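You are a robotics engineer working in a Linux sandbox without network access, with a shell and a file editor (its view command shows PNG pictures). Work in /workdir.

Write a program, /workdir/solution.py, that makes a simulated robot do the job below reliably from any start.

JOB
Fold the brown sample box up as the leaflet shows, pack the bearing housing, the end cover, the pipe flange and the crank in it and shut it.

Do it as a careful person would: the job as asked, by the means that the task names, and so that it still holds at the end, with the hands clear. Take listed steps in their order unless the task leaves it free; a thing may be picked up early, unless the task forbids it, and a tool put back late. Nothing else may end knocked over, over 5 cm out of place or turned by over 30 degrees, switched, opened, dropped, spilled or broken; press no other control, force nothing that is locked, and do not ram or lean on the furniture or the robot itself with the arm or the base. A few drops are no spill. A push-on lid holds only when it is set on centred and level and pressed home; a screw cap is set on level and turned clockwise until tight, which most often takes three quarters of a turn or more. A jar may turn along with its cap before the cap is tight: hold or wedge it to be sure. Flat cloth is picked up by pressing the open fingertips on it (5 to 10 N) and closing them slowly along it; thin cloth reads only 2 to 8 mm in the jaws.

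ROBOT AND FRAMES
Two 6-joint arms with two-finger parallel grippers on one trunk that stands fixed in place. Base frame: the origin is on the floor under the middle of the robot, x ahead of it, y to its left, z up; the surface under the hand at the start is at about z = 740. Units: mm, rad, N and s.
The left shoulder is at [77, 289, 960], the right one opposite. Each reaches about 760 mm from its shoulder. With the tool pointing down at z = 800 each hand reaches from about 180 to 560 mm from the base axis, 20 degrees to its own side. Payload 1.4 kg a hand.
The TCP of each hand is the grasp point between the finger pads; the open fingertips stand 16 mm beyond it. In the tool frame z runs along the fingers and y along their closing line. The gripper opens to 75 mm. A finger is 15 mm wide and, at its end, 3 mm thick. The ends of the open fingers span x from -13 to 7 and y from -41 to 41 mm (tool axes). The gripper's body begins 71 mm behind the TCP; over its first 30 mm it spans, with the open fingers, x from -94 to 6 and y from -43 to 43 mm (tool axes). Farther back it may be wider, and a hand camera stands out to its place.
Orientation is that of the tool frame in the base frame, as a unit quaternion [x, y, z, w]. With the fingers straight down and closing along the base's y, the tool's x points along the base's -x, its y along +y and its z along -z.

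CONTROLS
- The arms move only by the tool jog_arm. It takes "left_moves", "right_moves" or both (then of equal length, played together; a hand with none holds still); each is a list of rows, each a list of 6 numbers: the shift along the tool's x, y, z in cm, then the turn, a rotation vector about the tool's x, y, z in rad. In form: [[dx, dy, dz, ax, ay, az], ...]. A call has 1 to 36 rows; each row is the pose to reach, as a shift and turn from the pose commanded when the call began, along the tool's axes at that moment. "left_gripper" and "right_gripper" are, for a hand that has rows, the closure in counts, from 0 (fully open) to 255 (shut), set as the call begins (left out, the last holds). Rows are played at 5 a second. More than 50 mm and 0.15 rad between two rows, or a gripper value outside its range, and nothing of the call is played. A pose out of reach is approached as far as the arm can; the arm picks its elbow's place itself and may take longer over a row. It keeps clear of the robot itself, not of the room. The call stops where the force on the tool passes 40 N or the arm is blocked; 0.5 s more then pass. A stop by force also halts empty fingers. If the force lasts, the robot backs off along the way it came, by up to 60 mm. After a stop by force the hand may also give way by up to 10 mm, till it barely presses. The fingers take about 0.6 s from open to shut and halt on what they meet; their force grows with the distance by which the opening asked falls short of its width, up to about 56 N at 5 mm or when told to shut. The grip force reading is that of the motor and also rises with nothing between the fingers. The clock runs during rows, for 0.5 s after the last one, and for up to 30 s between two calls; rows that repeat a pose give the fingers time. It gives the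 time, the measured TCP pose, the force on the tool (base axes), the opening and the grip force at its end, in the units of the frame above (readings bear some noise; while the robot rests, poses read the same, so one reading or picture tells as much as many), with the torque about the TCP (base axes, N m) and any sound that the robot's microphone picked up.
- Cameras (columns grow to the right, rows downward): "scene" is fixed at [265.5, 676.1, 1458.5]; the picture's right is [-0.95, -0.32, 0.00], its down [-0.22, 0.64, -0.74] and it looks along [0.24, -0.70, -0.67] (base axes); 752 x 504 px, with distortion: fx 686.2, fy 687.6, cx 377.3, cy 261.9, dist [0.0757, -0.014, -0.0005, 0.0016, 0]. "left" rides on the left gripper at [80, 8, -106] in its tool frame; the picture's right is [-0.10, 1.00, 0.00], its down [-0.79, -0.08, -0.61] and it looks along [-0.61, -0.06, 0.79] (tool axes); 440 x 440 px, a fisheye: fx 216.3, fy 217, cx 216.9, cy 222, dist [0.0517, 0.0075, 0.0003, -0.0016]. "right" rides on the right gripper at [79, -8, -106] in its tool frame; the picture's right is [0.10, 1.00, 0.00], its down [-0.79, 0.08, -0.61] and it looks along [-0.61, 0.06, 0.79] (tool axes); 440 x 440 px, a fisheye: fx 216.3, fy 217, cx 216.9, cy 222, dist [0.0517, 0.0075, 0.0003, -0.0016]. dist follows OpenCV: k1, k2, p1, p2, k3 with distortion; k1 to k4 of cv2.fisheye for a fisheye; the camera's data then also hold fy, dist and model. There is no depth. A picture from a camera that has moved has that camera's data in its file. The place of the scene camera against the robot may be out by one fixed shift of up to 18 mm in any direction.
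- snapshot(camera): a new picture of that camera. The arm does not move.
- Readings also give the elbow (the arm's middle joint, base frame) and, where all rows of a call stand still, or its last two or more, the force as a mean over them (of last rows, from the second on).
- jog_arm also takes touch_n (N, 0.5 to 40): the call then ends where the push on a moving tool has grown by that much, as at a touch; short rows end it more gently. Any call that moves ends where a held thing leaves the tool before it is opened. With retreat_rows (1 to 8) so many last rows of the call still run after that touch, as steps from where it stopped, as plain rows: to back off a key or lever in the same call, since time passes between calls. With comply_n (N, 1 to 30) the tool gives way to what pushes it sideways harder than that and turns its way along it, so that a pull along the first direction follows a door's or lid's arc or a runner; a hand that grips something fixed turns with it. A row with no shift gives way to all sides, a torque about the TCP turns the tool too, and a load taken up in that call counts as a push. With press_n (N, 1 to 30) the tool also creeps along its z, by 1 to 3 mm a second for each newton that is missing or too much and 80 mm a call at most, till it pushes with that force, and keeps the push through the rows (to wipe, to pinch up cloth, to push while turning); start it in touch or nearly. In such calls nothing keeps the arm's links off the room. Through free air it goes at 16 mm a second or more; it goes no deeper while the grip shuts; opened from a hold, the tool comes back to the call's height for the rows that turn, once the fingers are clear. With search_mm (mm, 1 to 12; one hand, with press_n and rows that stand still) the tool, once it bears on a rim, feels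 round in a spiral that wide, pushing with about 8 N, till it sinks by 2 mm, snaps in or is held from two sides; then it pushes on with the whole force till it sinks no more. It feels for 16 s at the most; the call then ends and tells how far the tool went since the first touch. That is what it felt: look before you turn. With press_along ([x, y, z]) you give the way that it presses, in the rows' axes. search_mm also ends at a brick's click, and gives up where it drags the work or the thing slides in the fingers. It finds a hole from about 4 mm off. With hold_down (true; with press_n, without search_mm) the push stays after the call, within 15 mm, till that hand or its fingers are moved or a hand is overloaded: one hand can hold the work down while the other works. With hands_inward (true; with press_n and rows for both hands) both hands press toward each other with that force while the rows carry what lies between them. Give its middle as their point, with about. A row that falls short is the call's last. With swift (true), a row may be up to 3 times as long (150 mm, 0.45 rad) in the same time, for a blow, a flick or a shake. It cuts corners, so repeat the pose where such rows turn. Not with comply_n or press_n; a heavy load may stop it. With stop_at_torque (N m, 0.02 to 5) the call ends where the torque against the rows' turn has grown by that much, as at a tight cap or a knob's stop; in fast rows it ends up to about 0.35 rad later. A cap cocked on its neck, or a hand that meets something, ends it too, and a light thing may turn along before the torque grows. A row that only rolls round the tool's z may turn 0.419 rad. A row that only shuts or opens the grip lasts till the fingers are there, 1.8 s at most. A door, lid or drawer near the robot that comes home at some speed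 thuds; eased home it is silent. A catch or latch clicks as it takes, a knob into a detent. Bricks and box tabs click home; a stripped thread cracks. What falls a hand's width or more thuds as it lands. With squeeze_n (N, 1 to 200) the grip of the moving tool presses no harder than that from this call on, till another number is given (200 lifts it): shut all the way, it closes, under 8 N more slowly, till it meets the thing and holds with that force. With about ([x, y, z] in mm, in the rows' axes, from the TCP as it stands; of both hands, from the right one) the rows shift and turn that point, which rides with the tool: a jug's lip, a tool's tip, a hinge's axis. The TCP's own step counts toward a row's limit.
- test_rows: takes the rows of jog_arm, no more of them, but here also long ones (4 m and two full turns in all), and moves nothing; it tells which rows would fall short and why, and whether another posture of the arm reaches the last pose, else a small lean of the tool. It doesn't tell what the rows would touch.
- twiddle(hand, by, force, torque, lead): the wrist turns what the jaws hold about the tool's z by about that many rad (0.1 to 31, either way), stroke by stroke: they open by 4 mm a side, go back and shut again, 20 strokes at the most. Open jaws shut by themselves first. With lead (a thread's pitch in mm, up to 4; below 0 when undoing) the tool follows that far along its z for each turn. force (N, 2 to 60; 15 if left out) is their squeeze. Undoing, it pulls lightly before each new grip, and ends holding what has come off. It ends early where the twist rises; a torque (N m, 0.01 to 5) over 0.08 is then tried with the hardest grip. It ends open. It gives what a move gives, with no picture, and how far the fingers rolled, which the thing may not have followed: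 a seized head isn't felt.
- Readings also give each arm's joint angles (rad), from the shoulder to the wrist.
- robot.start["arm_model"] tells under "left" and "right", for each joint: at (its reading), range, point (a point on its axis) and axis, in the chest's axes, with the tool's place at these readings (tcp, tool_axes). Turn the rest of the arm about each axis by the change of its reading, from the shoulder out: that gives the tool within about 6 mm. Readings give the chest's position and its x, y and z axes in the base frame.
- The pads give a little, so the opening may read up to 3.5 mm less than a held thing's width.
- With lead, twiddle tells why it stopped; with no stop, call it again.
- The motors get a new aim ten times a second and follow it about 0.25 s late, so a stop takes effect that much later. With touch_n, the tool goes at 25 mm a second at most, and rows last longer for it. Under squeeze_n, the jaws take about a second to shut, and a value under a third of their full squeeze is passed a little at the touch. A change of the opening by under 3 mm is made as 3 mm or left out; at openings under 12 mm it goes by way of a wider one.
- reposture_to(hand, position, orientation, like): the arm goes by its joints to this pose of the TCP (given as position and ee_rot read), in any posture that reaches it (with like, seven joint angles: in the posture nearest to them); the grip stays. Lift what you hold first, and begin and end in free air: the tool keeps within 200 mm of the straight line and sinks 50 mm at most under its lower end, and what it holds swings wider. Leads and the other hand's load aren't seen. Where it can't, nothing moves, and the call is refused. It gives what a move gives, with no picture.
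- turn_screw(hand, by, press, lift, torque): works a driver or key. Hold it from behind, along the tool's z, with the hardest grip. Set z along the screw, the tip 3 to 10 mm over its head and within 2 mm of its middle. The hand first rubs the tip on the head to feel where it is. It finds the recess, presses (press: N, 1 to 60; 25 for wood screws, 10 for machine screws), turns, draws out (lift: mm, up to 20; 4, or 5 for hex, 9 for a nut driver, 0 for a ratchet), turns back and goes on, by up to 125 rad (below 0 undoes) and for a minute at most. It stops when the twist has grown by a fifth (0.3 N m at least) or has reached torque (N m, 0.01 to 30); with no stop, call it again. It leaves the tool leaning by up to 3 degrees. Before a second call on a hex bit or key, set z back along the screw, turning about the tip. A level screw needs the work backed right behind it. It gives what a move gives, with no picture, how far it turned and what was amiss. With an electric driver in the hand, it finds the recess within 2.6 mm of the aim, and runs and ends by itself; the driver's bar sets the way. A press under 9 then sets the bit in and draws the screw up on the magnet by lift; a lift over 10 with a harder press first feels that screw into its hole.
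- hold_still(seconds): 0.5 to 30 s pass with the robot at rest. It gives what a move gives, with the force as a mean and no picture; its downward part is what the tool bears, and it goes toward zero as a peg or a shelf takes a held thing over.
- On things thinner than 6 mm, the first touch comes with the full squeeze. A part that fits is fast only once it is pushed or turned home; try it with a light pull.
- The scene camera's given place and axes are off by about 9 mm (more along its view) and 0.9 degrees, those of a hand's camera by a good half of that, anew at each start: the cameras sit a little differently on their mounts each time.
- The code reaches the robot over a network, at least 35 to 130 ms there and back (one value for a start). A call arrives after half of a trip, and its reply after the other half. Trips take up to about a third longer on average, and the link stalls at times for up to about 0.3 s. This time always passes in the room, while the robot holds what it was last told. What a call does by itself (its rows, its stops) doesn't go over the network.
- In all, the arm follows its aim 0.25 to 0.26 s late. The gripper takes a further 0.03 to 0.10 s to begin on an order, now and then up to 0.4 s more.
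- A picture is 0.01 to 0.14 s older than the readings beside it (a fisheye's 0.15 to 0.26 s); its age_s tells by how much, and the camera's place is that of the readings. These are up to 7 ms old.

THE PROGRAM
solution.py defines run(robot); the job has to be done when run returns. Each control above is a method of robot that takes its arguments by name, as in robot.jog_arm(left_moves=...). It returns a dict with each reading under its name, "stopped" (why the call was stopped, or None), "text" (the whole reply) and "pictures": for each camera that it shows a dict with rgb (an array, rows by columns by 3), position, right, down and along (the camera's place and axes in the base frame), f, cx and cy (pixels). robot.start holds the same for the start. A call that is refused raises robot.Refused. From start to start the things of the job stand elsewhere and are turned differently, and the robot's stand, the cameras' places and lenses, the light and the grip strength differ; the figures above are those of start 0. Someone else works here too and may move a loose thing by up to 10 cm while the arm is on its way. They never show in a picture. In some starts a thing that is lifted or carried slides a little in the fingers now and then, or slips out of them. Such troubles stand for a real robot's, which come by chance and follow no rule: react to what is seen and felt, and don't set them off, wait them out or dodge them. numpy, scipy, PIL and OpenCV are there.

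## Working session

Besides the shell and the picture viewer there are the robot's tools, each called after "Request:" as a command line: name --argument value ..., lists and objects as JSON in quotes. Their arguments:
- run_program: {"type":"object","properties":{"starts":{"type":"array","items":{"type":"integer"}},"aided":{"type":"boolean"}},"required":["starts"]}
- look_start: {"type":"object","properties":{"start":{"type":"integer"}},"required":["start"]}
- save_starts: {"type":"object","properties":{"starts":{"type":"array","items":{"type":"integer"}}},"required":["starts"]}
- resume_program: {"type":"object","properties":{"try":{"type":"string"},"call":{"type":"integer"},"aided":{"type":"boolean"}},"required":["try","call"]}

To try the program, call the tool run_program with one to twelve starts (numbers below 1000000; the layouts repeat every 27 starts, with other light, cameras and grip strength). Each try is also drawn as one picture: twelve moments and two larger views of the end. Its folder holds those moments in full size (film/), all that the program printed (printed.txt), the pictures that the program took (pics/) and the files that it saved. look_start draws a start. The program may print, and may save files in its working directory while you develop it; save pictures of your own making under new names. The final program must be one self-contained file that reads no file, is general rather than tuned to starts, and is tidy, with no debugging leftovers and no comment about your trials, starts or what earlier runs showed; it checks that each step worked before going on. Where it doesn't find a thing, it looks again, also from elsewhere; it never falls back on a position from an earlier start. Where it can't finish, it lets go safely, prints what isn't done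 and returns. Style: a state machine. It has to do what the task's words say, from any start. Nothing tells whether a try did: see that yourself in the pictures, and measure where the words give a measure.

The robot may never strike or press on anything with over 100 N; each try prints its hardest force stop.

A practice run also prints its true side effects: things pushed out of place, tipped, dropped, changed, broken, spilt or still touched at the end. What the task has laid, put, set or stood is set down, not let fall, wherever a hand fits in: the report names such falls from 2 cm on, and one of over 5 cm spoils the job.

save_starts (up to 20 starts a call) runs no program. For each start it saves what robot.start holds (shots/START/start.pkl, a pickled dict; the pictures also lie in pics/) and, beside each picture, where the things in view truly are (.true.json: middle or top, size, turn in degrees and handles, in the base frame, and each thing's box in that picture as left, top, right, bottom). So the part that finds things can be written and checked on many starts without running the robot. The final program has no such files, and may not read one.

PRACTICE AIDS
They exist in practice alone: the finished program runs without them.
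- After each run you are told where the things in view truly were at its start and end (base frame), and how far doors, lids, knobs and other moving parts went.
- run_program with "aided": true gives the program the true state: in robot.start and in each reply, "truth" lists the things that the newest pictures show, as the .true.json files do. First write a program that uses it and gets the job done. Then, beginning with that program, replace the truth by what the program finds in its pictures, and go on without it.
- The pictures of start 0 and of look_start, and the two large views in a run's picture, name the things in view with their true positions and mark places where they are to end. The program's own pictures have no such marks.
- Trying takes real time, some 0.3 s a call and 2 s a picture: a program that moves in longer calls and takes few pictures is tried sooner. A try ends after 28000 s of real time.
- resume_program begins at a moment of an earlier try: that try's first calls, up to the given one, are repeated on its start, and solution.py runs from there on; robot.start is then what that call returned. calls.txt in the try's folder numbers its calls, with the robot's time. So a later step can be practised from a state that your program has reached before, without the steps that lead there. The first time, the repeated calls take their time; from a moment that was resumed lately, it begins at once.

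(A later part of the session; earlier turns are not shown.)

```bash
cd /workdir && cat src/a_core.py
```

```text
"""Folds the brown sample box as its leaflet shows, packs four parts in it and shuts it.

Lengths are in mm; angles are in degrees unless they belong to a joint. Poses are 4x4 matrices.
"""
import itertools
import re

import cv2
import numpy as np
from scipy import ndimage, optimize
from scipy.spatial.transform import Rotation

SIDES = ("left", "right")
STIFFNESS = np.array([80.0, 80, 80, 10, 10, 10])    # N m/rad, from the shoulder to the wrist
FRICTION = np.array([0.5, 0.8, 0.8, 0.1, 0.1, 0.1])  # N m
TIP = np.array([0.0, 0, 16])                        # the end of the shut fingers, in the tool's frame
WRIST = np.array([-44.0, 0, -167])                  # where the last two joints' axes meet
SPAN = 75.0                                         # the widest opening
TABLE = 740.0


class Trouble(Exception):
    """A step did not work out."""


# ---------------------------------------------------------------- geometry

def vec(*values):
    return np.array(values, float)


def unit(v):
    v = np.asarray(v, float)
    return v / np.linalg.norm(v, axis=-1, keepdims=True)


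def sind(a):
    return np.sin(np.radians(a))


def cosd(a):
    return np.cos(np.radians(a))


def wrap(a, period=360.0):
    return (a + period / 2) % period - period / 2


def exp_rot(v):
    return cv2.Rodrigues(np.asarray(v, float))[0]


def log_rot(r):
    w = vec(r[2, 1] - r[1, 2], r[0, 2] - r[2, 0], r[1, 0] - r[0, 1]) / 2
    s, c = np.linalg.norm(w), (np.trace(r) - 1) / 2
    if c < -0.99:
        return Rotation.from_matrix(r).as_rotvec()
    return w * (np.arctan2(s, c) / s if s > 1e-9 else 1.0)


def turn(axis, degrees):
    return exp_rot(unit(axis) * np.radians(degrees))


def rot_x(a):
    return turn((1, 0, 0), a)


def rot_y(a):
    return turn((0, 1, 0), a)


def rot_z(a):
    return turn((0, 0, 1), a)


def pose(position=(0, 0, 0), rotation=None):
    t = np.eye(4)
    t[:3, 3] = position
    if rotation is not None:
        t[:3, :3] = rotation
    return t


def nudge(x):
    """The pose of a shift (mm) and a rotation vector (degrees)."""
    return pose(x[:3], exp_rot(np.radians(x[3:6])))


def inverse(t):
    return pose(-t[:3, :3].T @ t[:3, 3], t[:3, :3].T)


def apply(t, points):
    return np.asarray(points, float) @ t[:3, :3].T + t[:3, 3]


def shifted(t, shift):
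    return pose(t[:3, 3] + shift, t[:3, :3])


def orthonormal(r):
    u, _, v = np.linalg.svd(r)
    return u @ v


def blend(a, b, s):
    r = a[:3, :3] @ exp_rot(s * log_rot(a[:3, :3].T @ b[:3, :3]))
    return pose(a[:3, 3] + s * (b[:3, 3] - a[:3, 3]), r)


def gap(a, b):
    """Distance (mm) and angle (degrees) between two poses."""
    return (np.linalg.norm(a[:3, 3] - b[:3, 3]),
            np.degrees(np.linalg.norm(log_rot(a[:3, :3].T @ b[:3, :3]))))


def heading(v):
    return np.degrees(np.arctan2(v[1], v[0]))


def pointing_down(facing):
    """Tool axes with the fingers down and the camera's side toward the given heading."""
    return rot_z(facing) @ np.diag([1.0, -1.0, -1.0])


# ---------------------------------------------------------------- arms

class Chain:
    """The nominal kinematics of one arm."""

    def __init__(self, model, chest):
        used = [i for i, axis in enumerate(model["axis"]) if np.any(axis)]
        self.used = used
        self.at = np.array(model["at"])[used]
        self.low, self.high = np.array(model["range"])[used].T
        self.axes = unit(np.array(model["axis"])[used])
        self.points = np.array(model["point"])[used] + chest
        self.tool = pose(np.add(model["tcp"], chest), orthonormal(np.transpose(model["tool_axes"])))
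        self.shoulder = self.points[0]

    def frames(self, q):
        """The tool's pose with each joint's axis and a point on it."""
        r, t = np.eye(3), np.zeros(3)
        axes, points = np.empty((6, 3)), np.empty((6, 3))
        for i in range(6):
            axes[i], points[i] = r @ self.axes[i], r @ self.points[i] + t
            r = r @ exp_rot(self.axes[i] * (q[i] - self.at[i]))
            t = points[i] - r @ self.points[i]
        return pose(t, r) @ self.tool, axes, points

    def forward(self, q):
        return self.frames(q)[0]

    def jacobian(self, q):
        tool, axes, points = self.frames(q)
        return tool, np.vstack([np.cross(axes, tool[:3, 3] - points).T, axes.T])

    def guess(self, target):
        """Rough joint angles for a pose with the fingers more or less down."""
        def bearings(tool):
            wrist = apply(tool, WRIST) - self.shoulder
            return heading(wrist), wrap(heading(tool[:3, 0]) - heading(-wrist))
        q = self.at.copy()
        q[1:5] = 0.7, 1.4, 1.0, np.pi / 2
        swing, roll = np.radians(np.subtract(bearings(target), bearings(self.tool)))
        q[0] += swing * np.sign(self.axes[0, 2])
        q[5] += roll * np.sign(self.axes[5, 2])
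        return q

    def solve(self, target, seed):
        """Joint angles for a pose, near the seed and regardless of limits; None if too far."""
        q = np.array(seed, float)
        for _ in range(40):
            tool, jac = self.jacobian(q)
            error = np.r_[target[:3, 3] - tool[:3, 3], 200 * log_rot(target[:3, :3] @ tool[:3, :3].T)]
            if np.abs(error).max() < 0.02:
                return q
            jac[3:] *= 200
            step = np.linalg.solve(jac.T @ jac + 4 * np.eye(6), jac.T @ error)
            q += step * min(1.0, 0.5 / np.abs(step).max())
        return None

    def margin(self, q):
        return -1.0 if q is None else float(np.minimum(q - self.low, self.high - q).min())


class Hand:
    """One arm: its readings, what it was last told, and how far its readings are off."""

    def __init__(self, name, start):
        self.name = name
        self.sign = 1 if name == "left" else -1
        self.chain = Chain(start["arm_model"][name], np.array(start["chest position"]))
        self.offsets = np.zeros(6)
        self.shift = np.zeros(3)
        self.mount = np.eye(4)
        self.closure = 0
        self.load = None
        self.q = None
        self.travel = np.zeros(6)
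        self.read(start)
        self.sent, self.sent_q = self.reading.copy(), self.q.copy()

    def read(self, reply):
        name = self.name
        self.reading = pose(reply[name + "_position"], Rotation.from_quat(reply[name + "_ee_rot"]).as_matrix())
        q = np.array(reply[name + "_joint angles"])[self.chain.used]
        if self.q is not None:
            self.travel = np.clip(self.travel + (q - self.q) / 0.004, -1, 1)
        self.q = q
        self.width = reply[name + "_gripper_width"]
        self.force = np.array(reply.get(name + "_mean force", reply[name + "_contact_force"]))

    def true_pose(self, q):
        return shifted(self.chain.forward(q + self.offsets), self.shift)

    @property
    def pose(self):
        """Where the tool is."""
        return self.true_pose(self.q)

    @property
    def aim(self):
        """Where the tool would be if nothing held it back."""
        return self.true_pose(self.sent_q)

    def joints_for(self, target, seed=None):
        seed = self.chain.guess(target) if seed is None else seed + self.offsets
        q = self.chain.solve(shifted(target, -self.shift), seed)
        return None if q is None else q - self.offsets

    def ease(self, targets):
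        """How far (rad) the joints stay from their limits at all of these poses."""
        return min(self.chain.margin(self.joints_for(t)) for t in targets)

    def above(self, target, height):
        """Joint angles for the fingertips over a pose, as near to a height above the table as the arm gets."""
        for rise in [*np.arange(TABLE + height - apply(target, TIP)[2], 0, -10), 0]:
            q = self.joints_for(shifted(target, (0, 0, rise)))
            if self.chain.margin(q) > 0.02:
                return q
        return None

    def lever(self, q, point):
        """Joint torques (N m) for each newton that a point of the tool exerts."""
        tool, axes, points = self.chain.frames(q + self.offsets)
        return np.cross(axes, apply(tool, point) - points) / 1000

    def pressing(self, target, force, point=TIP):
        """The aim that makes the soft joints exert a force while the tool is at the target."""
        q = self.joints_for(target)
        if q is None:
            raise Trouble(f"the {self.name} hand can't reach {target[:3, 3].round()}")
        return self.true_pose(q + self.lever(q, point) @ force / STIFFNESS)

    def push(self, point=TIP):
        """The force that a point of the tool exerts, told by how far the joints give."""
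        torque = STIFFNESS * (self.sent_q - self.q)
        return np.linalg.lstsq(self.lever(self.q, point) / FRICTION[:, None], torque / FRICTION, rcond=None)[0]


class Rig:
    """Moves the hands through true poses."""

    def __init__(self, robot):
        self.robot = robot
        self.hands = {name: Hand(name, robot.start) for name in SIDES}
        self.left, self.right = self.hands["left"], self.hands["right"]

    def call(self, control, **arguments):
        reply = getattr(self.robot, control)(**arguments)
        if "clock" in reply:
            for hand in self.hands.values():
                hand.read(reply)
        return reply

    def other(self, hand):
        return self.right if hand is self.left else self.left

    def reposture(self, hand, target):
        q = hand.joints_for(target)
        hand.sent, hand.sent_q = hand.chain.forward(q), q
        self.call("reposture_to", hand=hand.name, position=hand.sent[:3, 3].tolist(),
                  orientation=Rotation.from_matrix(hand.sent[:3, :3]).as_quat().tolist())

    def travel(self, targets, height=110.0, **options):
        """Takes hands to their targets by way of a height above the table, swinging the joints."""
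        paths = {}
        for hand, target in targets.items():
            first, last = hand.above(hand.aim, height), hand.above(target, height)
            if last is None:
                raise Trouble(f"the {hand.name} hand can't get to {target[:3, 3].round()}")
            paths[hand] = hand.sent_q if first is None else first, last
        count = max(int(np.abs(last - first).max() / 0.13) + 2 for first, last in paths.values())
        for hand, (first, last) in paths.items():
            raised = (hand.above(hand.true_pose(q), height) for q in np.linspace(first, last, count))
            paths[hand] = [hand.true_pose(q) for q in raised if q is not None] + [targets[hand]]
        self.move(paths, step=45, turn_step=8.3, **options)

    def move(self, paths, step=30.0, turn_step=7.0, rest=0, grip=None, **options):
        """Plays the hands' lists of poses together; step is the longest way of one row."""
        paths = {h: [h.aim] + ([p] if isinstance(p, np.ndarray) else list(p)) for h, p in paths.items()}
        count = max(map(len, paths.values()))
        paths = {h: p + p[-1:] * (count - len(p)) for h, p in paths.items()}
        rows = {h: [h.sent_q] for h in paths}
        for i in range(1, count):
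            spans = np.array([gap(p[i - 1], p[i]) for p in paths.values()]) / (step, turn_step)
            parts = int(np.ceil(spans.max() - 1e-2))
            for hand, path in paths.items():
                for k in range(1, parts + 1):
                    target = blend(path[i - 1], path[i], k / parts)
                    q = hand.joints_for(target, rows[hand][-1])
                    if hand.chain.margin(q) < 0.005:
                        raise Trouble(f"the {hand.name} hand can't reach {target[:3, 3].round()}")
                    rows[hand].append(q)
        rows = {h: (r[1:] or r) + r[-1:] * rest for h, r in rows.items()}
        for hand, opening in (grip or {}).items():
            hand.closure = int(np.clip(round(255 * (1 - opening / SPAN)), 0, 255))
        for first in range(0, max(map(len, rows.values())), 36):
            self.play({h: r[first:first + 36] for h, r in rows.items()}, options)

    def play(self, rows, options):
        arguments = dict(options)
        for hand, joints in rows.items():
            poses = [hand.chain.forward(q) for q in joints]
            steps = [inverse(hand.sent) @ p for p in poses]
            arguments[hand.name + "_moves"] = [np.r_[s[:3, 3] / 10, log_rot(s[:3, :3])].tolist() for s in steps]
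            arguments[hand.name + "_gripper"] = hand.closure
            hand.sent, hand.sent_q = poses[-1], joints[-1]
        reply = self.call("jog_arm", **arguments)
        stop = reply["stopped"] or next((reply[key] for key in reply if "out of reach" in key), None)
        if not stop:
            return
        row = int(re.search(r"row (\d+)|$", stop)[1] or 1)
        count = max(map(len, rows.values()))
        rest = {hand: rows.get(hand, [hand.sent_q] * count)[row - 1:] for hand in self.hands.values()}
        for hand in self.hands.values() if reply["stopped"] else rows:
            hand.sent, hand.sent_q = hand.reading.copy(), hand.q.copy()
        if "left the tool" not in stop or any(hand.load for hand in rows):
            raise Trouble(stop)
        self.play(rest, options)
```

```bash
cd /workdir && cat src/b_box.py && cat src/c_ops.py
```

```text
# ---------------------------------------------------------------- the box

CARD = 2.8


class Panel:
    """A piece of the flat blank (x to the box's right, y toward its lid) and the crease it turns about."""

    def __init__(self, parent, outline, crease=(0, 0), inward=0, width=0.0, length=0.0):
        self.parent, self.width, self.length = parent, width, length
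        self.outline = np.array(outline, float)
        self.hinge = pose((*crease, CARD / 2), rot_z(inward))

    def mirrored(self):
        return Panel(self.parent.replace("left", "right"), self.outline[::-1] * (-1, 1),
                     self.hinge[:2, 3] * (-1, 1), 180 - heading(self.hinge[:, 0]), self.width, self.length)


def symmetric(half):
    return half + [(-x, y) for x, y in half[::-1]]


PANELS = {
    "base": Panel(None, symmetric([(96.5, -76.5), (96.5, 76.5)])),
    "left side": Panel("base", [(-96.5, -73), (-96.5, 73), (-135.3, 73), (-135.3, -73)], (-96.5, 0), 0, 38.8, 146),
    "left front ear": Panel("left side", [(-100, -73.1), (-133.7, -73.1), (-133.7, -104), (-124, -123.4),
                                          (-100, -123.4)], (-117, -73.1), 90, 50.3, 34),
    "left back ear": Panel("left side", [(-100, 73.1), (-100, 120.3), (-124, 120.3), (-133.6, 100),
                                         (-133.6, 73.1)], (-117, 73.1), -90, 47.2, 34),
    "front wall": Panel("base", symmetric([(97.7, -115.6), (97.7, -76.5)]), (0, -76.5), 90, 39.1, 195),
    "wall top": Panel("front wall", symmetric([(93.5, -122.5), (93.5, -115.6)]), (0, -115.6), 90, 6.9, 187),
    "inner wall": Panel("wall top", symmetric([(36, -159.2), (36, -162.2), (70.5, -162.2), (70.5, -159.2),
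                                               (90.7, -159.2), (90.7, -122.5)]), (0, -122.5), 90, 36.7, 181),
    "back wall": Panel("base", symmetric([(97, 76.5), (97, 115.6)]), (0, 76.5), -90, 39.1, 194),
    "lid": Panel("back wall", symmetric([(92.5, 115.6), (92.5, 258.8)]), (0, 115.6), -90, 143.2, 185),
    "left wing": Panel("lid", [(-92.1, 121.5), (-92.1, 252.5), (-123.3, 240.5), (-123.3, 157), (-115, 141),
                               (-107, 130), (-100, 124)], (-92.1, 197), 0, 31.2, 131),
    "flap": Panel("lid", symmetric([(87, 258.8), (76, 291.7)]), (0, 258.8), -90, 32.9, 174),
}
PANELS.update({name.replace("left", "right"): panel.mirrored() for name, panel in PANELS.items() if "left" in name})


def crease_moment(angle):
    """What a new crease resists with when it is bent that far, in N mm for each mm of its length."""
    return np.interp(angle, (0, 21, 90, 180), (0, 0.55, 1.0, 1.25))


def springback(peak):
    """Where a crease comes to rest after it was bent that far."""
    return np.interp(peak, (21, 88, 180), (0, 50, 107))


class Box:
    """Where the box lies and how far its creases are folded."""

    def __init__(self, place, angles=None):
        self.place = place
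        self.angles = dict.fromkeys(PANELS, 0.0) | (angles or {})

    def bent(self, angles):
        return Box(self.place, self.angles | angles)

    def hinge(self, name):
        """The frame of a crease: x toward the parent panel, y along the crease, z off the inner face."""
        return self.frame(PANELS[name].parent) @ PANELS[name].hinge

    def leaf(self, name):
        """The crease's frame as it turns with its panel, which lies along -x."""
        return self.hinge(name) @ pose(rotation=rot_y(self.angles[name]))

    def frame(self, name):
        """Carries points of the flat blank to where this panel has them now."""
        return self.place if name == "base" else self.leaf(name) @ inverse(PANELS[name].hinge)

    def point(self, x, y, z=0.0):
        return apply(self.place, (x, y, z))


# ---------------------------------------------------------------- folding

def across(frame, point, lean, way, offset=TIP):
    """The tool closing across a crease, with its offset at a point of the crease's frame.

    A positive lean turns it the way the panel folds. With way 1 the tool's y points to the parent panel."""
    r = rot_y(lean) @ pointing_down(90 * way)
    return frame @ pose(np.asarray(point, float) - r @ offset, r)


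def fingertip(way, opening, back=0.0):
    """The inner edge of a finger's end (way 1: the finger on the tool's +y), or of its pad further back."""
    return vec(0, way * opening / 2, TIP[2] - back)


def best_way(hand, frame, points):
    """Which way round the hand gets more easily to these (point, lean) pairs."""
    return max((1, -1), key=lambda way: hand.ease([across(frame, p, lean, way) for p, lean in points]))


class Folder:
    def __init__(self, rig, box):
        self.rig, self.box = rig, box

    def hold(self, hand, point, toward, force=22.0, lean=-8.0):
        """Pins the card to the table with the shut fingers, their flat side toward the other hand's work."""
        frame = pose(point, rot_z(heading(toward)))
        target = across(frame, (0, 0, 0), lean, best_way(hand, frame, [((0, 0, 0), lean)]))
        self.rig.travel({hand: shifted(target, (0, 0, 20))}, grip={hand: 0})
        self.rig.move({hand: [target, hand.pressing(target, vec(0, 0, -force))]}, step=14)

    def lift(self, hand, name, along=0.0, roll=32.0):
        """Pinches a flat panel by its edge, the other finger standing beyond the crease, and tips it up."""
        rig, frame = self.rig, self.box.hinge(name)
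        width = PANELS[name].width * cosd(self.box.angles[name])
        heel = vec(12, along, CARD / 2)
        way = best_way(hand, frame, [(heel, 0), (heel, roll)])
        level, wide = -4.0, width + 19

        def at(lean, opening, force, rise=0.0):
            finger = fingertip(way, opening)
            return hand.pressing(across(frame, heel + (0, 0, rise), lean, way, finger), vec(0, 0, -force), finger)

        rig.travel({hand: at(level, wide, 0, 25)}, grip={hand: wide}, squeeze_n=200)
        rig.move({hand: [at(level, wide, 0, 4), at(level, wide, 2), at(level, wide, 14)]}, step=10)
        rig.move({hand: at(level, wide - 8, 14)}, grip={hand: 10}, rest=2, squeeze_n=8)
        heel[0] = 6
        rig.move({hand: at(level, hand.width, 22)}, step=12)
        rig.move({hand: hand.aim}, squeeze_n=13, rest=2)
        pinched = hand.width
        REP(hand, 'pinched')
        rig.move({hand: [at(15, pinched, 21), at(roll, pinched, 19)]}, step=45, turn_step=6)
        rig.call("hold_still", seconds=2)
        held = hand.width > width - 8
        REP(hand, 'rolled')
        rig.move({hand: at(roll - 4, pinched, 5)}, step=20, grip={hand: pinched + 4}, squeeze_n=200)
        rig.move({hand: [at(roll - 10, wide, 3), at(roll / 2, wide, 0, 8), at(0, wide, 0, 40)]}, grip={hand: wide})
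        REP(hand, 'lifted')
        return held

    def follow(self, hand, stations, point, stride=8, most=5.0):
        """Leads a point of the tool through (pose, force) stations, pushing harder where it lags.

        Returns the index of the station that it got to."""
        track = np.array([apply(target, point) for target, _ in stations])
        forward = unit(np.gradient(track, axis=0))
        last = len(stations) - 1
        done, extra, tries = 0, 0.0, 0
        for _ in range(2 * last // stride + 3):
            goal = min(done + stride, last)
            path = []
            for i in np.linspace(done, goal, 4)[1:].round().astype(int):
                friction = np.clip(3 * forward[i], -1, 1) * (0.6, 0.6, 1.5)
                path.append(hand.pressing(stations[i][0], stations[i][1] + friction + extra * forward[i], point))
            self.rig.move({hand: path}, step=12)
            done = int(np.argmin(np.linalg.norm(track - apply(hand.pose, point), axis=1)))
            if VERBOSE: REP(hand, f'follow {done}/{goal}/{last} extra {extra:.1f}', point, stations[goal][0])
            lag = (track[goal] - apply(hand.pose, point)) @ forward[goal]
            extra = float(np.clip(extra + 0.2 * lag, -2, most))
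            tries += goal == last
            if done >= last - 1 or tries == 4:
                break
        return done

    def sweep(self, hand, name, stages, along=0.0, lean=(-30.0, -30.0), opening=24.0, crush=None, ease_out=True):
        """Gets a finger behind a panel that stands off the table and pushes it through these stages."""
        rig, box = self.rig, self.box
        chain = list(stages[-1])
        frame = box.hinge(chain[0])
        local, axes = inverse(frame), frame[:3, :3]
        width = PANELS[name].width
        begin = np.array([box.angles[k] for k in chain])
        keys = np.array([begin] + [v for v in ([s[k] for k in chain] for s in stages) if sum(v) > begin.sum()])
        slopes = keys.sum(1)
        edge = apply(local @ box.leaf(name), (-width, along, -CARD / 2))
        depth = float(np.clip((edge[2] + CARD / 2 - 0.5) / cosd(lean[0]), 2, 9))
        last = apply(local @ box.bent(stages[-1]).leaf(name), (-width, along, 0))
        way = best_way(hand, frame, [(edge, lean[0]), (last, lean[1])])
        finger = fingertip(-way, opening)

        def contact(angles):
            """The tool's pose and the force that it takes."""
            bent, slope = box.bent(dict(zip(chain, angles))), sum(angles)
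            tilt = np.interp(slope, (100, max(slopes[-1], 101)), lean)
            on_edge = slope < 90 + tilt
            point = apply(local @ bent.leaf(name), (-width + (0 if on_edge else depth), along, -CARD / 2))
            arms = np.array([point - (local @ bent.hinge(k))[:3, 3] for k in chain])
            moments = [crease_moment(a) * PANELS[k].length for k, a in zip(chain, angles)]
            push = np.linalg.lstsq(np.c_[arms[:, 2], -arms[:, 0]], moments, rcond=0.1)[0]
            force = vec(push[0], 0, push[1]) + np.interp(slope, (25, 60), (4, 0)) * vec(cosd(slope), 0, -sind(slope))
            return across(frame, point, tilt, way, fingertip(-way, opening, depth * on_edge)), axes @ force

        states = [[np.interp(s, slopes, k) for k in keys.T] for s in np.arange(slopes[0], slopes[-1] + 1.5, 3)]
        stations = [contact(angles) for angles in states]
        first = stations[0][0]
        outside = shifted(first, -10 * axes[:, 0])
        rig.travel({hand: shifted(outside, (0, 0, 25))}, grip={hand: opening})
        rig.move({hand: [hand.pressing(outside, vec(0, 0, -1.5), finger),
                         hand.pressing(first, axes @ vec(4 * (slopes[0] < 45), 0, -0.5), finger)]}, step=10)
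        peak = np.array(states[self.follow(hand, stations, finger)])
        if crush:
            for force in np.arange(17, 33, 3):
                rig.move({hand: hand.pressing(hand.pose, axes @ vec(0.35, 0, -0.94) * force, finger)}, step=6)
                REP(hand, f'crush {force}', finger)
                x, _, z = apply(local @ hand.pose, finger)
                if heading((-x, z)) % 360 > crush and force > 22:
                    break
            peak = vec(crush)
        rig.call("hold_still", seconds=4)
        REP(hand, f'peak {peak}', finger)
        path = []
        for s in np.linspace(0.2, 1, 5):
            target, force = contact(peak + s * (springback(peak) - 6 - peak))
            path.append(hand.pressing(target, force * (1 - s), finger))
        if crush and ease_out:
            inner = fingertip(way, opening)
            path += [across(frame, (6, along, 27), -10, way, inner),
                     hand.pressing(across(frame, (-9, along, 26), -15, way, inner), axes @ vec(-2.2, 0, 0), inner)]
            rig.move({hand: path}, step=12, rest=2)
            REP(hand, 'eased out', inner)
            path = [across(frame, (5, along, 28), -10, way, inner)]
            rig.move({hand: path + [shifted(path[-1], (0, 0, 35))]}, step=15)
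        else:
            rig.move({hand: path + [shifted(path[-1], axes @ vec(-12, 0, 35))]}, step=15)
        REP(hand, 'swept')

    def tuck_ear(self, hand, name, peak=140.0):
        """Sweeps an ear of a raised side in with the shut, upright fingers."""
        box = self.box
        angles = np.arange(box.angles[name] - 18, peak + 2, 5)
        leaves = [box.bent({name: a}).leaf(name) for a in angles]
        top = np.sign(leaves[0][2, 1])
        final = heading(leaves[-1][:, 2])

        def path(facing):
            r = pointing_down(facing)
            stations = []
            for leaf, angle in zip(leaves, angles):
                normal = unit(leaf[:3, 2] * (1, 1, 0))
                seen = r.T @ normal
                bulk = max(7 * seen[0], -14 * seen[0]) + 6 * abs(seen[1])
                point = apply(leaf, (-32, 16 * top, -CARD / 2)) - bulk * normal - (0, 0, 15)
                stations.append((pose(point - r @ TIP, r), normal * crease_moment(angle - box.angles[name])))
            return stations

        stations = max((path(final + turned) for turned in (0, 90, -90)),
                       key=lambda p: min(0.3, hand.ease([t for t, _ in p[::-7]])))
        self.rig.travel({hand: shifted(stations[0][0], (0, 0, 35))}, grip={hand: 0}, height=70)
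        self.rig.move({hand: stations[0][0]}, step=12)
        done = self.follow(hand, stations, TIP, stride=10, most=3)
        self.rig.call("hold_still", seconds=4)
        REP(hand, 'ear', TIP, stations[-1][0])
        back = [t for t, _ in stations[max(done - 15, 0):done:3]][::-1]
        self.rig.move({hand: back + [shifted(back[-1], (0, 0, 35))]}, step=15)
        REP(hand, 'ear done')

    def roll_in(self, hand, along=0.0):
        """Turns the curled inner wall down behind the front wall and squeezes its tabs home."""
        rig, box = self.rig, self.box
        frame = box.hinge("front wall")
        local, axes = inverse(frame), frame[:3, :3]
        chain = ("front wall", "wall top", "inner wall")
        begin = np.array([box.angles[k] for k in chain])
        keys = np.array([begin - (8, 0, 0), (91, begin[1] + 6, begin[2] + 6), (91, 97, max(40, begin[2] + 8))])
        slopes = keys.sum(1)
        opening, lean = 46.0, -5.0
        way = best_way(hand, frame, [((-10, along, 60), lean), ((10, along, 10), lean)])
        finger = fingertip(way, opening + 2)
        stations = []
        for slope in np.arange(slopes[0], slopes[-1], 3):
            angles = [np.interp(slope, slopes, k) for k in keys.T]
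            leaf = local @ box.bent(dict(zip(chain, angles))).leaf("inner wall")
            target = across(frame, apply(leaf, (-27, along, -CARD / 2)), lean, way, finger)
            stations.append((target, axes @ vec(np.interp(slope, (slopes[0], slopes[1], 185, 225), (1, 3.5, 2.5, 0)), 0,
                                                np.interp(slope, (120, 170, 220), (0, -4, -6)))))
        rig.travel({hand: shifted(stations[0][0], axes @ vec(-8, 0, 14))}, grip={hand: opening})
        self.follow(hand, stations, finger)
        REP(hand, 'on top', finger)
        for w,z,fz in ((34,16,4),(25,10,6),(25,4,8),(25,5,3),(0,5,1)):
            shut = across(frame, (-1.4+max(w,10)/2, along, z), lean*w/40, way)
            rig.move({hand: hand.pressing(shut, axes @ vec(0.5, 0, -fz))}, step=8, grip={hand: w}, squeeze_n=200)
            REP(hand, f'shut {w}')
        rig.move({hand: hand.pressing(shut, vec(0, 0, -22))}, step=8, squeeze_n=14, rest=2)
        REP(hand, 'pressed')
        rig.move({hand: shut}, step=12)
        rig.move({hand: shut}, grip={hand: 60}, squeeze_n=200, rest=1)
        REP(hand, 'let go')
        rig.move({hand: shifted(shut, (0, 0, 60))})
        REP(hand, 'up')

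    def drag(self, target):
        """Slides the flat blank under the fingertips of both hands."""
        rig, box = self.rig, self.box
        places = [blend(box.place, target, s) for s in np.linspace(0, 1, 9)]
        paths = {}
        for hand in rig.hands.values():
            spot = apply(inverse(box.place), box.point(0, 0, CARD) + (0, 85 * hand.sign, 0))
            r = pointing_down(180)
            tips = [pose(apply(p, spot) - r @ TIP, r) for p in places]
            pull = 2.2 * unit(tips[-1][:3, 3] - tips[0][:3, 3])
            paths[hand] = ([tips[0], hand.pressing(tips[0], vec(0, 0, -6))]
                           + [hand.pressing(t, pull + (0, 0, -6)) for t in tips]
                           + [hand.pressing(tips[-1], vec(0, 0, -6)), tips[-1], shifted(tips[-1], (0, 0, 30))])
        rig.travel({h: shifted(p[0], (0, 0, 20)) for h, p in paths.items()}, grip=dict.fromkeys(paths, 0))
        rig.move(paths, step=12)
        REP(hand, 'dragged')

    def carry(self, target, walls, pivot):
        """Takes the box by a standing wall and slides it to another place, turning it about a pivot."""
        rig, box = self.rig, self.box
        middle = pose((*pivot, 0))
        places = [blend(box.place @ middle, target @ middle, s) @ inverse(middle) for s in np.linspace(0, 1, 13)]
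        options = []
        for hand, name, along, way in itertools.product(rig.hands.values(), walls, (0, -30, 30), (1, -1)):
            grasp = inverse(box.place) @ across(box.leaf(name), (-24, along, 0), -90, way)
            path = list(itertools.takewhile(lambda t: hand.ease([t, t @ pose((0, 0, -35))]) > 0.1,
                                            (p @ grasp for p in places)))
            options.append((hand, path))
        hand, path = max(options, key=lambda option: len(option[1]))
        P('carry', hand.name, len(path))
        above = [t @ pose((0, 0, -30)) for t in (path[0], path[-1])]
        rig.travel({hand: above[0]}, grip={hand: 30})
        rig.move({hand: path[0]}, step=12)
        rig.move({hand: path[0]}, grip={hand: 0}, squeeze_n=20, rest=3)
        rig.move({hand: path}, step=20)
        REP(hand, 'carried')
        rig.move({hand: path[-1]}, grip={hand: 26}, squeeze_n=200)
        rig.move({hand: above[1]}, step=15)
        REP(hand, 'released')

    def raise_lid(self, hand, name):
        """Takes the lid by a wing and swings it upright, so that the back wall stays raised."""
        rig, box = self.rig, self.box
        slopes = np.arange(box.angles["back wall"], 86, 6)
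        bent = [box.bent({"back wall": s, "lid": s / 5, name: min(74 + s / 4, 90)}) for s in slopes]
        spots = [apply(b.frame(name), (np.sign(PANELS[name].hinge[0, 3]) * 110, 215, CARD / 2)) for b in bent]
        turns = [box.place[:3, :3] @ rot_y(hand.sign * max(16 - s / 4, 0)) @ rot_x(-s / 6) @ pointing_down(90) for s in slopes]
        path = [pose(p - r @ (TIP - (3, 0, 6)), r) for p, r in zip(spots, turns)]
        r = box.place[:3, :3] @ rot_y(-18 * hand.sign) @ rot_x(-4) @ pointing_down(90 + 90 * hand.sign)
        pin = pose(box.point(-45 * hand.sign, -20, CARD) - r @ TIP, r)
        other = rig.other(hand)
        rig.travel({other: shifted(pin, (0, 0, 50))}, grip={other: 0})
        rig.move({other: [pin, other.pressing(pin, vec(0, 0, -22))]}, step=14)
        REP(other, 'pinned')
        first = shifted(path[0], -5 * box.hinge(name)[:3, 0])
        rig.travel({hand: shifted(first, (0, 0, 35))}, grip={hand: 40}, squeeze_n=200)
        rig.move({hand: first}, step=12)
        rig.move({hand: path[0]}, grip={hand: 0}, squeeze_n=22, rest=4)
        rig.move({hand: path[0]}, squeeze_n=7, rest=2)
        REP(hand, 'gripped')
        for i in range(0,len(path),4):
            rig.move({hand: path[i:i+4]}, step=20)
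            REP(hand, 'pulled')
        rig.call("hold_still", seconds=3)
        down = path[:len(path) // 2 - 1:-1]
        rig.move({hand: down}, step=20)
        REP(hand, 'lowered')
        last = shifted(down[-1], -8 * box.hinge(name)[:3, 0])
        rig.move({hand: last}, grip={hand: 36}, squeeze_n=200)
        rig.move({hand: shifted(last, (0, 0, 45)), other: shifted(pin, (0, 0, 60))}, step=15)
        REP(hand, 'released')

    def shut(self):
        """Presses both wings in and leads the lid down between the hands."""
        rig, box = self.rig, self.box
        begin = vec(box.angles["back wall"], box.angles["lid"])
        keys = np.array([begin, (90, max(begin[1], 10)), (90, 76)])
        slopes = keys.sum(1)
        names = dict(zip((rig.left, rig.right), ("right wing", "left wing")))

        def contact(hand, slope, fold=90.0, force=0.0, away=0.0):
            name = names[hand]
            back, lid = (np.interp(slope, slopes, k) for k in keys.T)
            bent = box.bent({"back wall": back, "lid": lid, name: fold})
            inward = box.place[:3, 0] * -hand.sign
            point = apply(bent.frame(name), (hand.sign * 109, 218, 0)) - away * inward
            frame = pose(point, rot_z(heading(inward) - 5 * hand.sign))
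            finger = fingertip(-hand.sign, 6) - (3, 0, 0)
            target = across(frame, (0, 0, 0), -20, -hand.sign, finger)
            return hand.pressing(target, force * inward - vec(0, 0, force and np.interp(slope, (70, 90, 130, 160), (-1, 3, 3, 2))), finger)

        rig.travel({h: shifted(contact(h, slopes[0], 45, away=14), (0, 0, 30)) for h in names}, grip=dict.fromkeys(names, 0), height=160)
        rig.move({h: [contact(h, slopes[0], 45, away=14), contact(h, slopes[0], 55, 1), contact(h, slopes[0], 90, 6.5)] for h in names}, step=10, rest=2)
        for h in names: REP(h, 'pinched')
        steps = np.linspace(slopes[0], slopes[-1], 25)[1:]
        for i in range(0, 24, 3):
            rig.move({h: [contact(h, s, 90, 6.5) for s in steps[i:i + 3]] for h in names}, step=12)
            snap(rig)
            for h in names: REP(h, f'slope {steps[i+2]:.0f}')
        rig.move({h: [contact(h, slopes[-1], away=6), shifted(contact(h, slopes[-1], away=15), (0, 0, 60))] for h in names}, step=15)
        snap(rig)
        REP(h, 'let go')
```

```bash
cd /workdir && cat src/x_dev.py && cat src/e1.py && cat mk.sh last.sh
```

```text
import pickle, traceback
np.set_printoptions(precision=1,suppress=True,linewidth=220)
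LOG=[];OUT=open('dbg.txt','w');G={}
def P(*a): print(*a,file=OUT);OUT.flush()
_call=Rig.call
def tname(n): return n.replace('brown sample box','').replace('lid wing','wing').replace('lid flap','flap').strip() or 'box'
def call(self,control,**k):
    r=_call(self,control,**k)
    self.truth=getattr(self,'truth',{})
    if 'truth' in r: self.fresh={tname(t['name']):t for t in r['truth']};self.truth.update(self.fresh)
    self.last=r if 'clock' in r else getattr(self,'last',None)
    for key,v in r.items():
        if ('sound' in key or 'heard' in key or 'microphone' in key) and v: P('   SOUND',key,v)
    LOG.append(dict(name=control,args=k,r={a:b for a,b in r.items() if a!='pictures'},q={h.name:h.q.copy() for h in self.hands.values()},sent={h.name:h.sent_q.copy() for h in self.hands.values()},travel={h.name:h.travel.copy() for h in self.hands.values()}))
    return r
Rig.call=call
CAL={'left': {'off': [-0.06, 0.82, -0.21, 2.56, 1.34, -5.16], 'mount': [-5.66, -4.02, 12.42, -0.48, 0.07, 0.21], 'base': [11.23, -5.07, 2.65]}, 'right': {'off': [-0.39, -0.01, 0.4, -2.62, -0.45, 2.18], 'mount': [-1.41, 1.44, 3.64, -0.18, -0.31, 0.05], 'base': [-8.04, -2.2, 0.85]}}
SHORT={'left side':'LS','right side':'RS','left front ear':'LF','right front ear':'RF','left back ear':'LB','right back ear':'RB','front wall':'F','wall top':'T','inner wall':'I','back wall':'B','lid':'L','left wing':'LW','right wing':'RW','flap':'FL'}
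def setup(robot,resume=None):
    g=Rig(robot);g.truth={};G['g']=g
    if resume:
        import glob
        LOG.extend(pickle.load(open(glob.glob(f'/workdir/runs/{resume[0]:03d}_*/log.pkl')[0],'rb'))[:resume[1]])
        for l in LOG:
            if 'truth' in l['r']: g.fresh={tname(t['name']):t for t in l['r']['truth']};g.truth.update(g.fresh)
            if 'clock' in l['r']: g.last=l['r']
            for h in g.hands.values(): h.closure=l['args'].get(h.name+'_gripper',h.closure)
    for h in g.hands.values():
        h.offsets=np.radians(CAL[h.name]['off']);h.shift=np.array(CAL[h.name]['base'])
        if resume: h.sent_q=LOG[-1]['sent'][h.name];h.sent=h.chain.forward(h.sent_q)
        else: g.reposture(h,shifted(h.pose,(0,0,1)))
    return g
def snap(g,c='scene'): return g.call('snapshot',camera=c)
def truebox(g):
    b=g.truth['box'];A=[(0,0)];Bp=[b['centre'][:2]]
    for n,p in PANELS.items():
        if n in g.fresh and p.parent=='base': A.append(p.hinge[:2,3]);Bp.append(g.fresh[n]['pivot'][:2])
    A,Bp=np.array(A,float),np.array(Bp,float);yaw=b['yaw']
    if len(A)>2:
        a,c=A-A.mean(0),Bp-Bp.mean(0);yaw=np.degrees(np.arctan2((a[:,0]*c[:,1]-a[:,1]*c[:,0]).sum(),(a*c).sum()))
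    r=rot_z(yaw);o=Bp.mean(0)-r[:2,:2]@A.mean(0)
    return Box(pose((*o,740),r),{n:g.truth[n]['now'] for n in SHORT if n in g.truth})
SEEN={}
def REP(h,tag,off=TIP,want=None):
    g=G['g'];B=truebox(g).place;Bi=inverse(B);b=g.truth['box']
    ch=[n for n,t in g.fresh.items() if n in SHORT and abs(t['now']-SEEN.get(n,0))>0.9]
    a=' '.join(f"{SHORT[n]}={g.fresh[n]['now']:.0f}" for n in ch)
    for n in ch: SEEN[n]=g.fresh[n]['now']
    p=apply(Bi@h.pose,off);e='' if want is None else f"err{p-apply(Bi@want,off)}"
    P(len(LOG),tag,h.name[0],p.round(0),e,'F',(Bi[:3,:3]@h.push(off)),f"w{h.width:.0f} g{g.last[h.name+'_finger_force']:.0f}",'|',a,'|',B[:2,3].round(0),f"{heading(B[:,0]):.1f}",b['tilt'] or '')
def run(robot):
    try: experiment(robot)
    except Exception: P(traceback.format_exc())
    pickle.dump(LOG,open('log.pkl','wb'))
def park(g,*hs):
    g.travel({h:pose((290,h.sign*400,740+140),pointing_down(180)) for h in hs})
def look(g,f,*cams):
    for c in cams or ('scene',): snap(g,c)
    f.box=truebox(g)
VERBOSE=False
def goto(g,f,x,y,yaw,walls,pivot=(0,0)):
    t=pose((x,y,740),rot_z(yaw))
    for k in range(4):
        look(g,f);d,a=gap(f.box.place,t);P('goto',d,a)
        if d<12 and a<5: break
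        f.carry(t,walls,pivot);park(g,g.left,g.right)
def pack(g,f,h,name,slot,boss=0,sym=180,fix=None):
    t=g.truth[name];T=pose((*t['centre'][:2],740),rot_z(t['yaw']));opts=[]
    for k in range(0,360,sym):
        S=f.box.place@pose((*slot,CARD),rot_z(k))
        for fa in range(0,360,15):
            G=pose((boss,0,26),pointing_down(fa));opts.append((h.ease([T@G,shifted(S@G,(0,0,60))])-0.001*abs(wrap(heading((S@G)[:,0])-150*h.sign)),T@G,S@G))
    _,a,b=max(opts,key=lambda o:o[0])
    if fix: a=pose(a[:3,3],pointing_down(fix))
    g.travel({h:shifted(a,(0,0,40))},grip={h:60},height=200,squeeze_n=200);g.move({h:a},step=12);REP(h,'down')
    g.move({h:a},grip={h:0},squeeze_n=25,rest=3);w=h.width;h.load=name
    g.move({h:shifted(a,(0,0,60))},step=20);r=g.call('hold_still',seconds=0.6);P(name,'w',w,h.width,h.push(),h.force)
    REP(h,'up');g.travel({h:shifted(b,(0,0,55))},height=200);REP(h,'over');g.move({h:[shifted(b,(0,0,6)),shifted(b,(0,0,-4))]},step=10);h.load=None
    REP(h,'set');g.move({h:h.aim},grip={h:w+14},squeeze_n=200);g.move({h:shifted(b,(0,0,60))},step=15)
def experiment(robot):
    g=setup(robot,(51,374));L,R=g.left,g.right;f=Folder(g,None);look(g,f)
    P('wings done',len(LOG))
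    f.raise_lid(L,'right wing')
    g.travel({h:pose((290,h.sign*400,740+140),pointing_down(180)) for h in (L,R)},height=200);look(g,f,'scene','left','right');REP(L,'raised')
    if f.box.angles['back wall']<25: return
    goto(g,f,410,0,90,('left side','right side'));look(g,f,'scene','left','right');P('at S4',len(LOG))
    pack(g,f,L,'bearing housing',(42,28),fix=150);pack(g,f,L,'end cover',(42,-28),sym=90)
    g.travel({L:pose((290,300,740+140),pointing_down(180))},height=200);look(g,f)
    pack(g,f,R,'pipe flange',(-42,-28));pack(g,f,R,'crank',(-42,28),-15)
    park(g,R);look(g,f,'scene','left','right');P('packed',len(LOG))
    f.shut();look(g,f)
    end=pose(f.box.point(30,-40,42)-pointing_down(170)@TIP,pointing_down(170))
    g.move({R:shifted(R.aim,(0,-100,0))});snap(g);REP(L,'free')
    g.travel({L:shifted(end,(0,0,50))},height=140)
    for F in (1,5,12):
        g.move({L:L.pressing(end,vec(0,0,-F))},step=8,rest=2);snap(g);REP(L,f'press {F}')
    g.call('hold_still',seconds=5)
    g.move({L:shifted(end,(0,0,60))},step=8);snap(g);REP(L,'off')
    g.travel({L:pose((250,200,740+140),pointing_down(180))},height=160);g.call('hold_still',seconds=15);look(g,f,'scene','left','right');REP(L,'end')
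#!/bin/bash
cd /workdir/src; cat "$@" > ../solution.py; python3 -m py_compile ../solution.py
#!/bin/bash
d=$(ls -d /workdir/runs/* | sort | tail -1); echo $d; cat $d/dbg.txt
```

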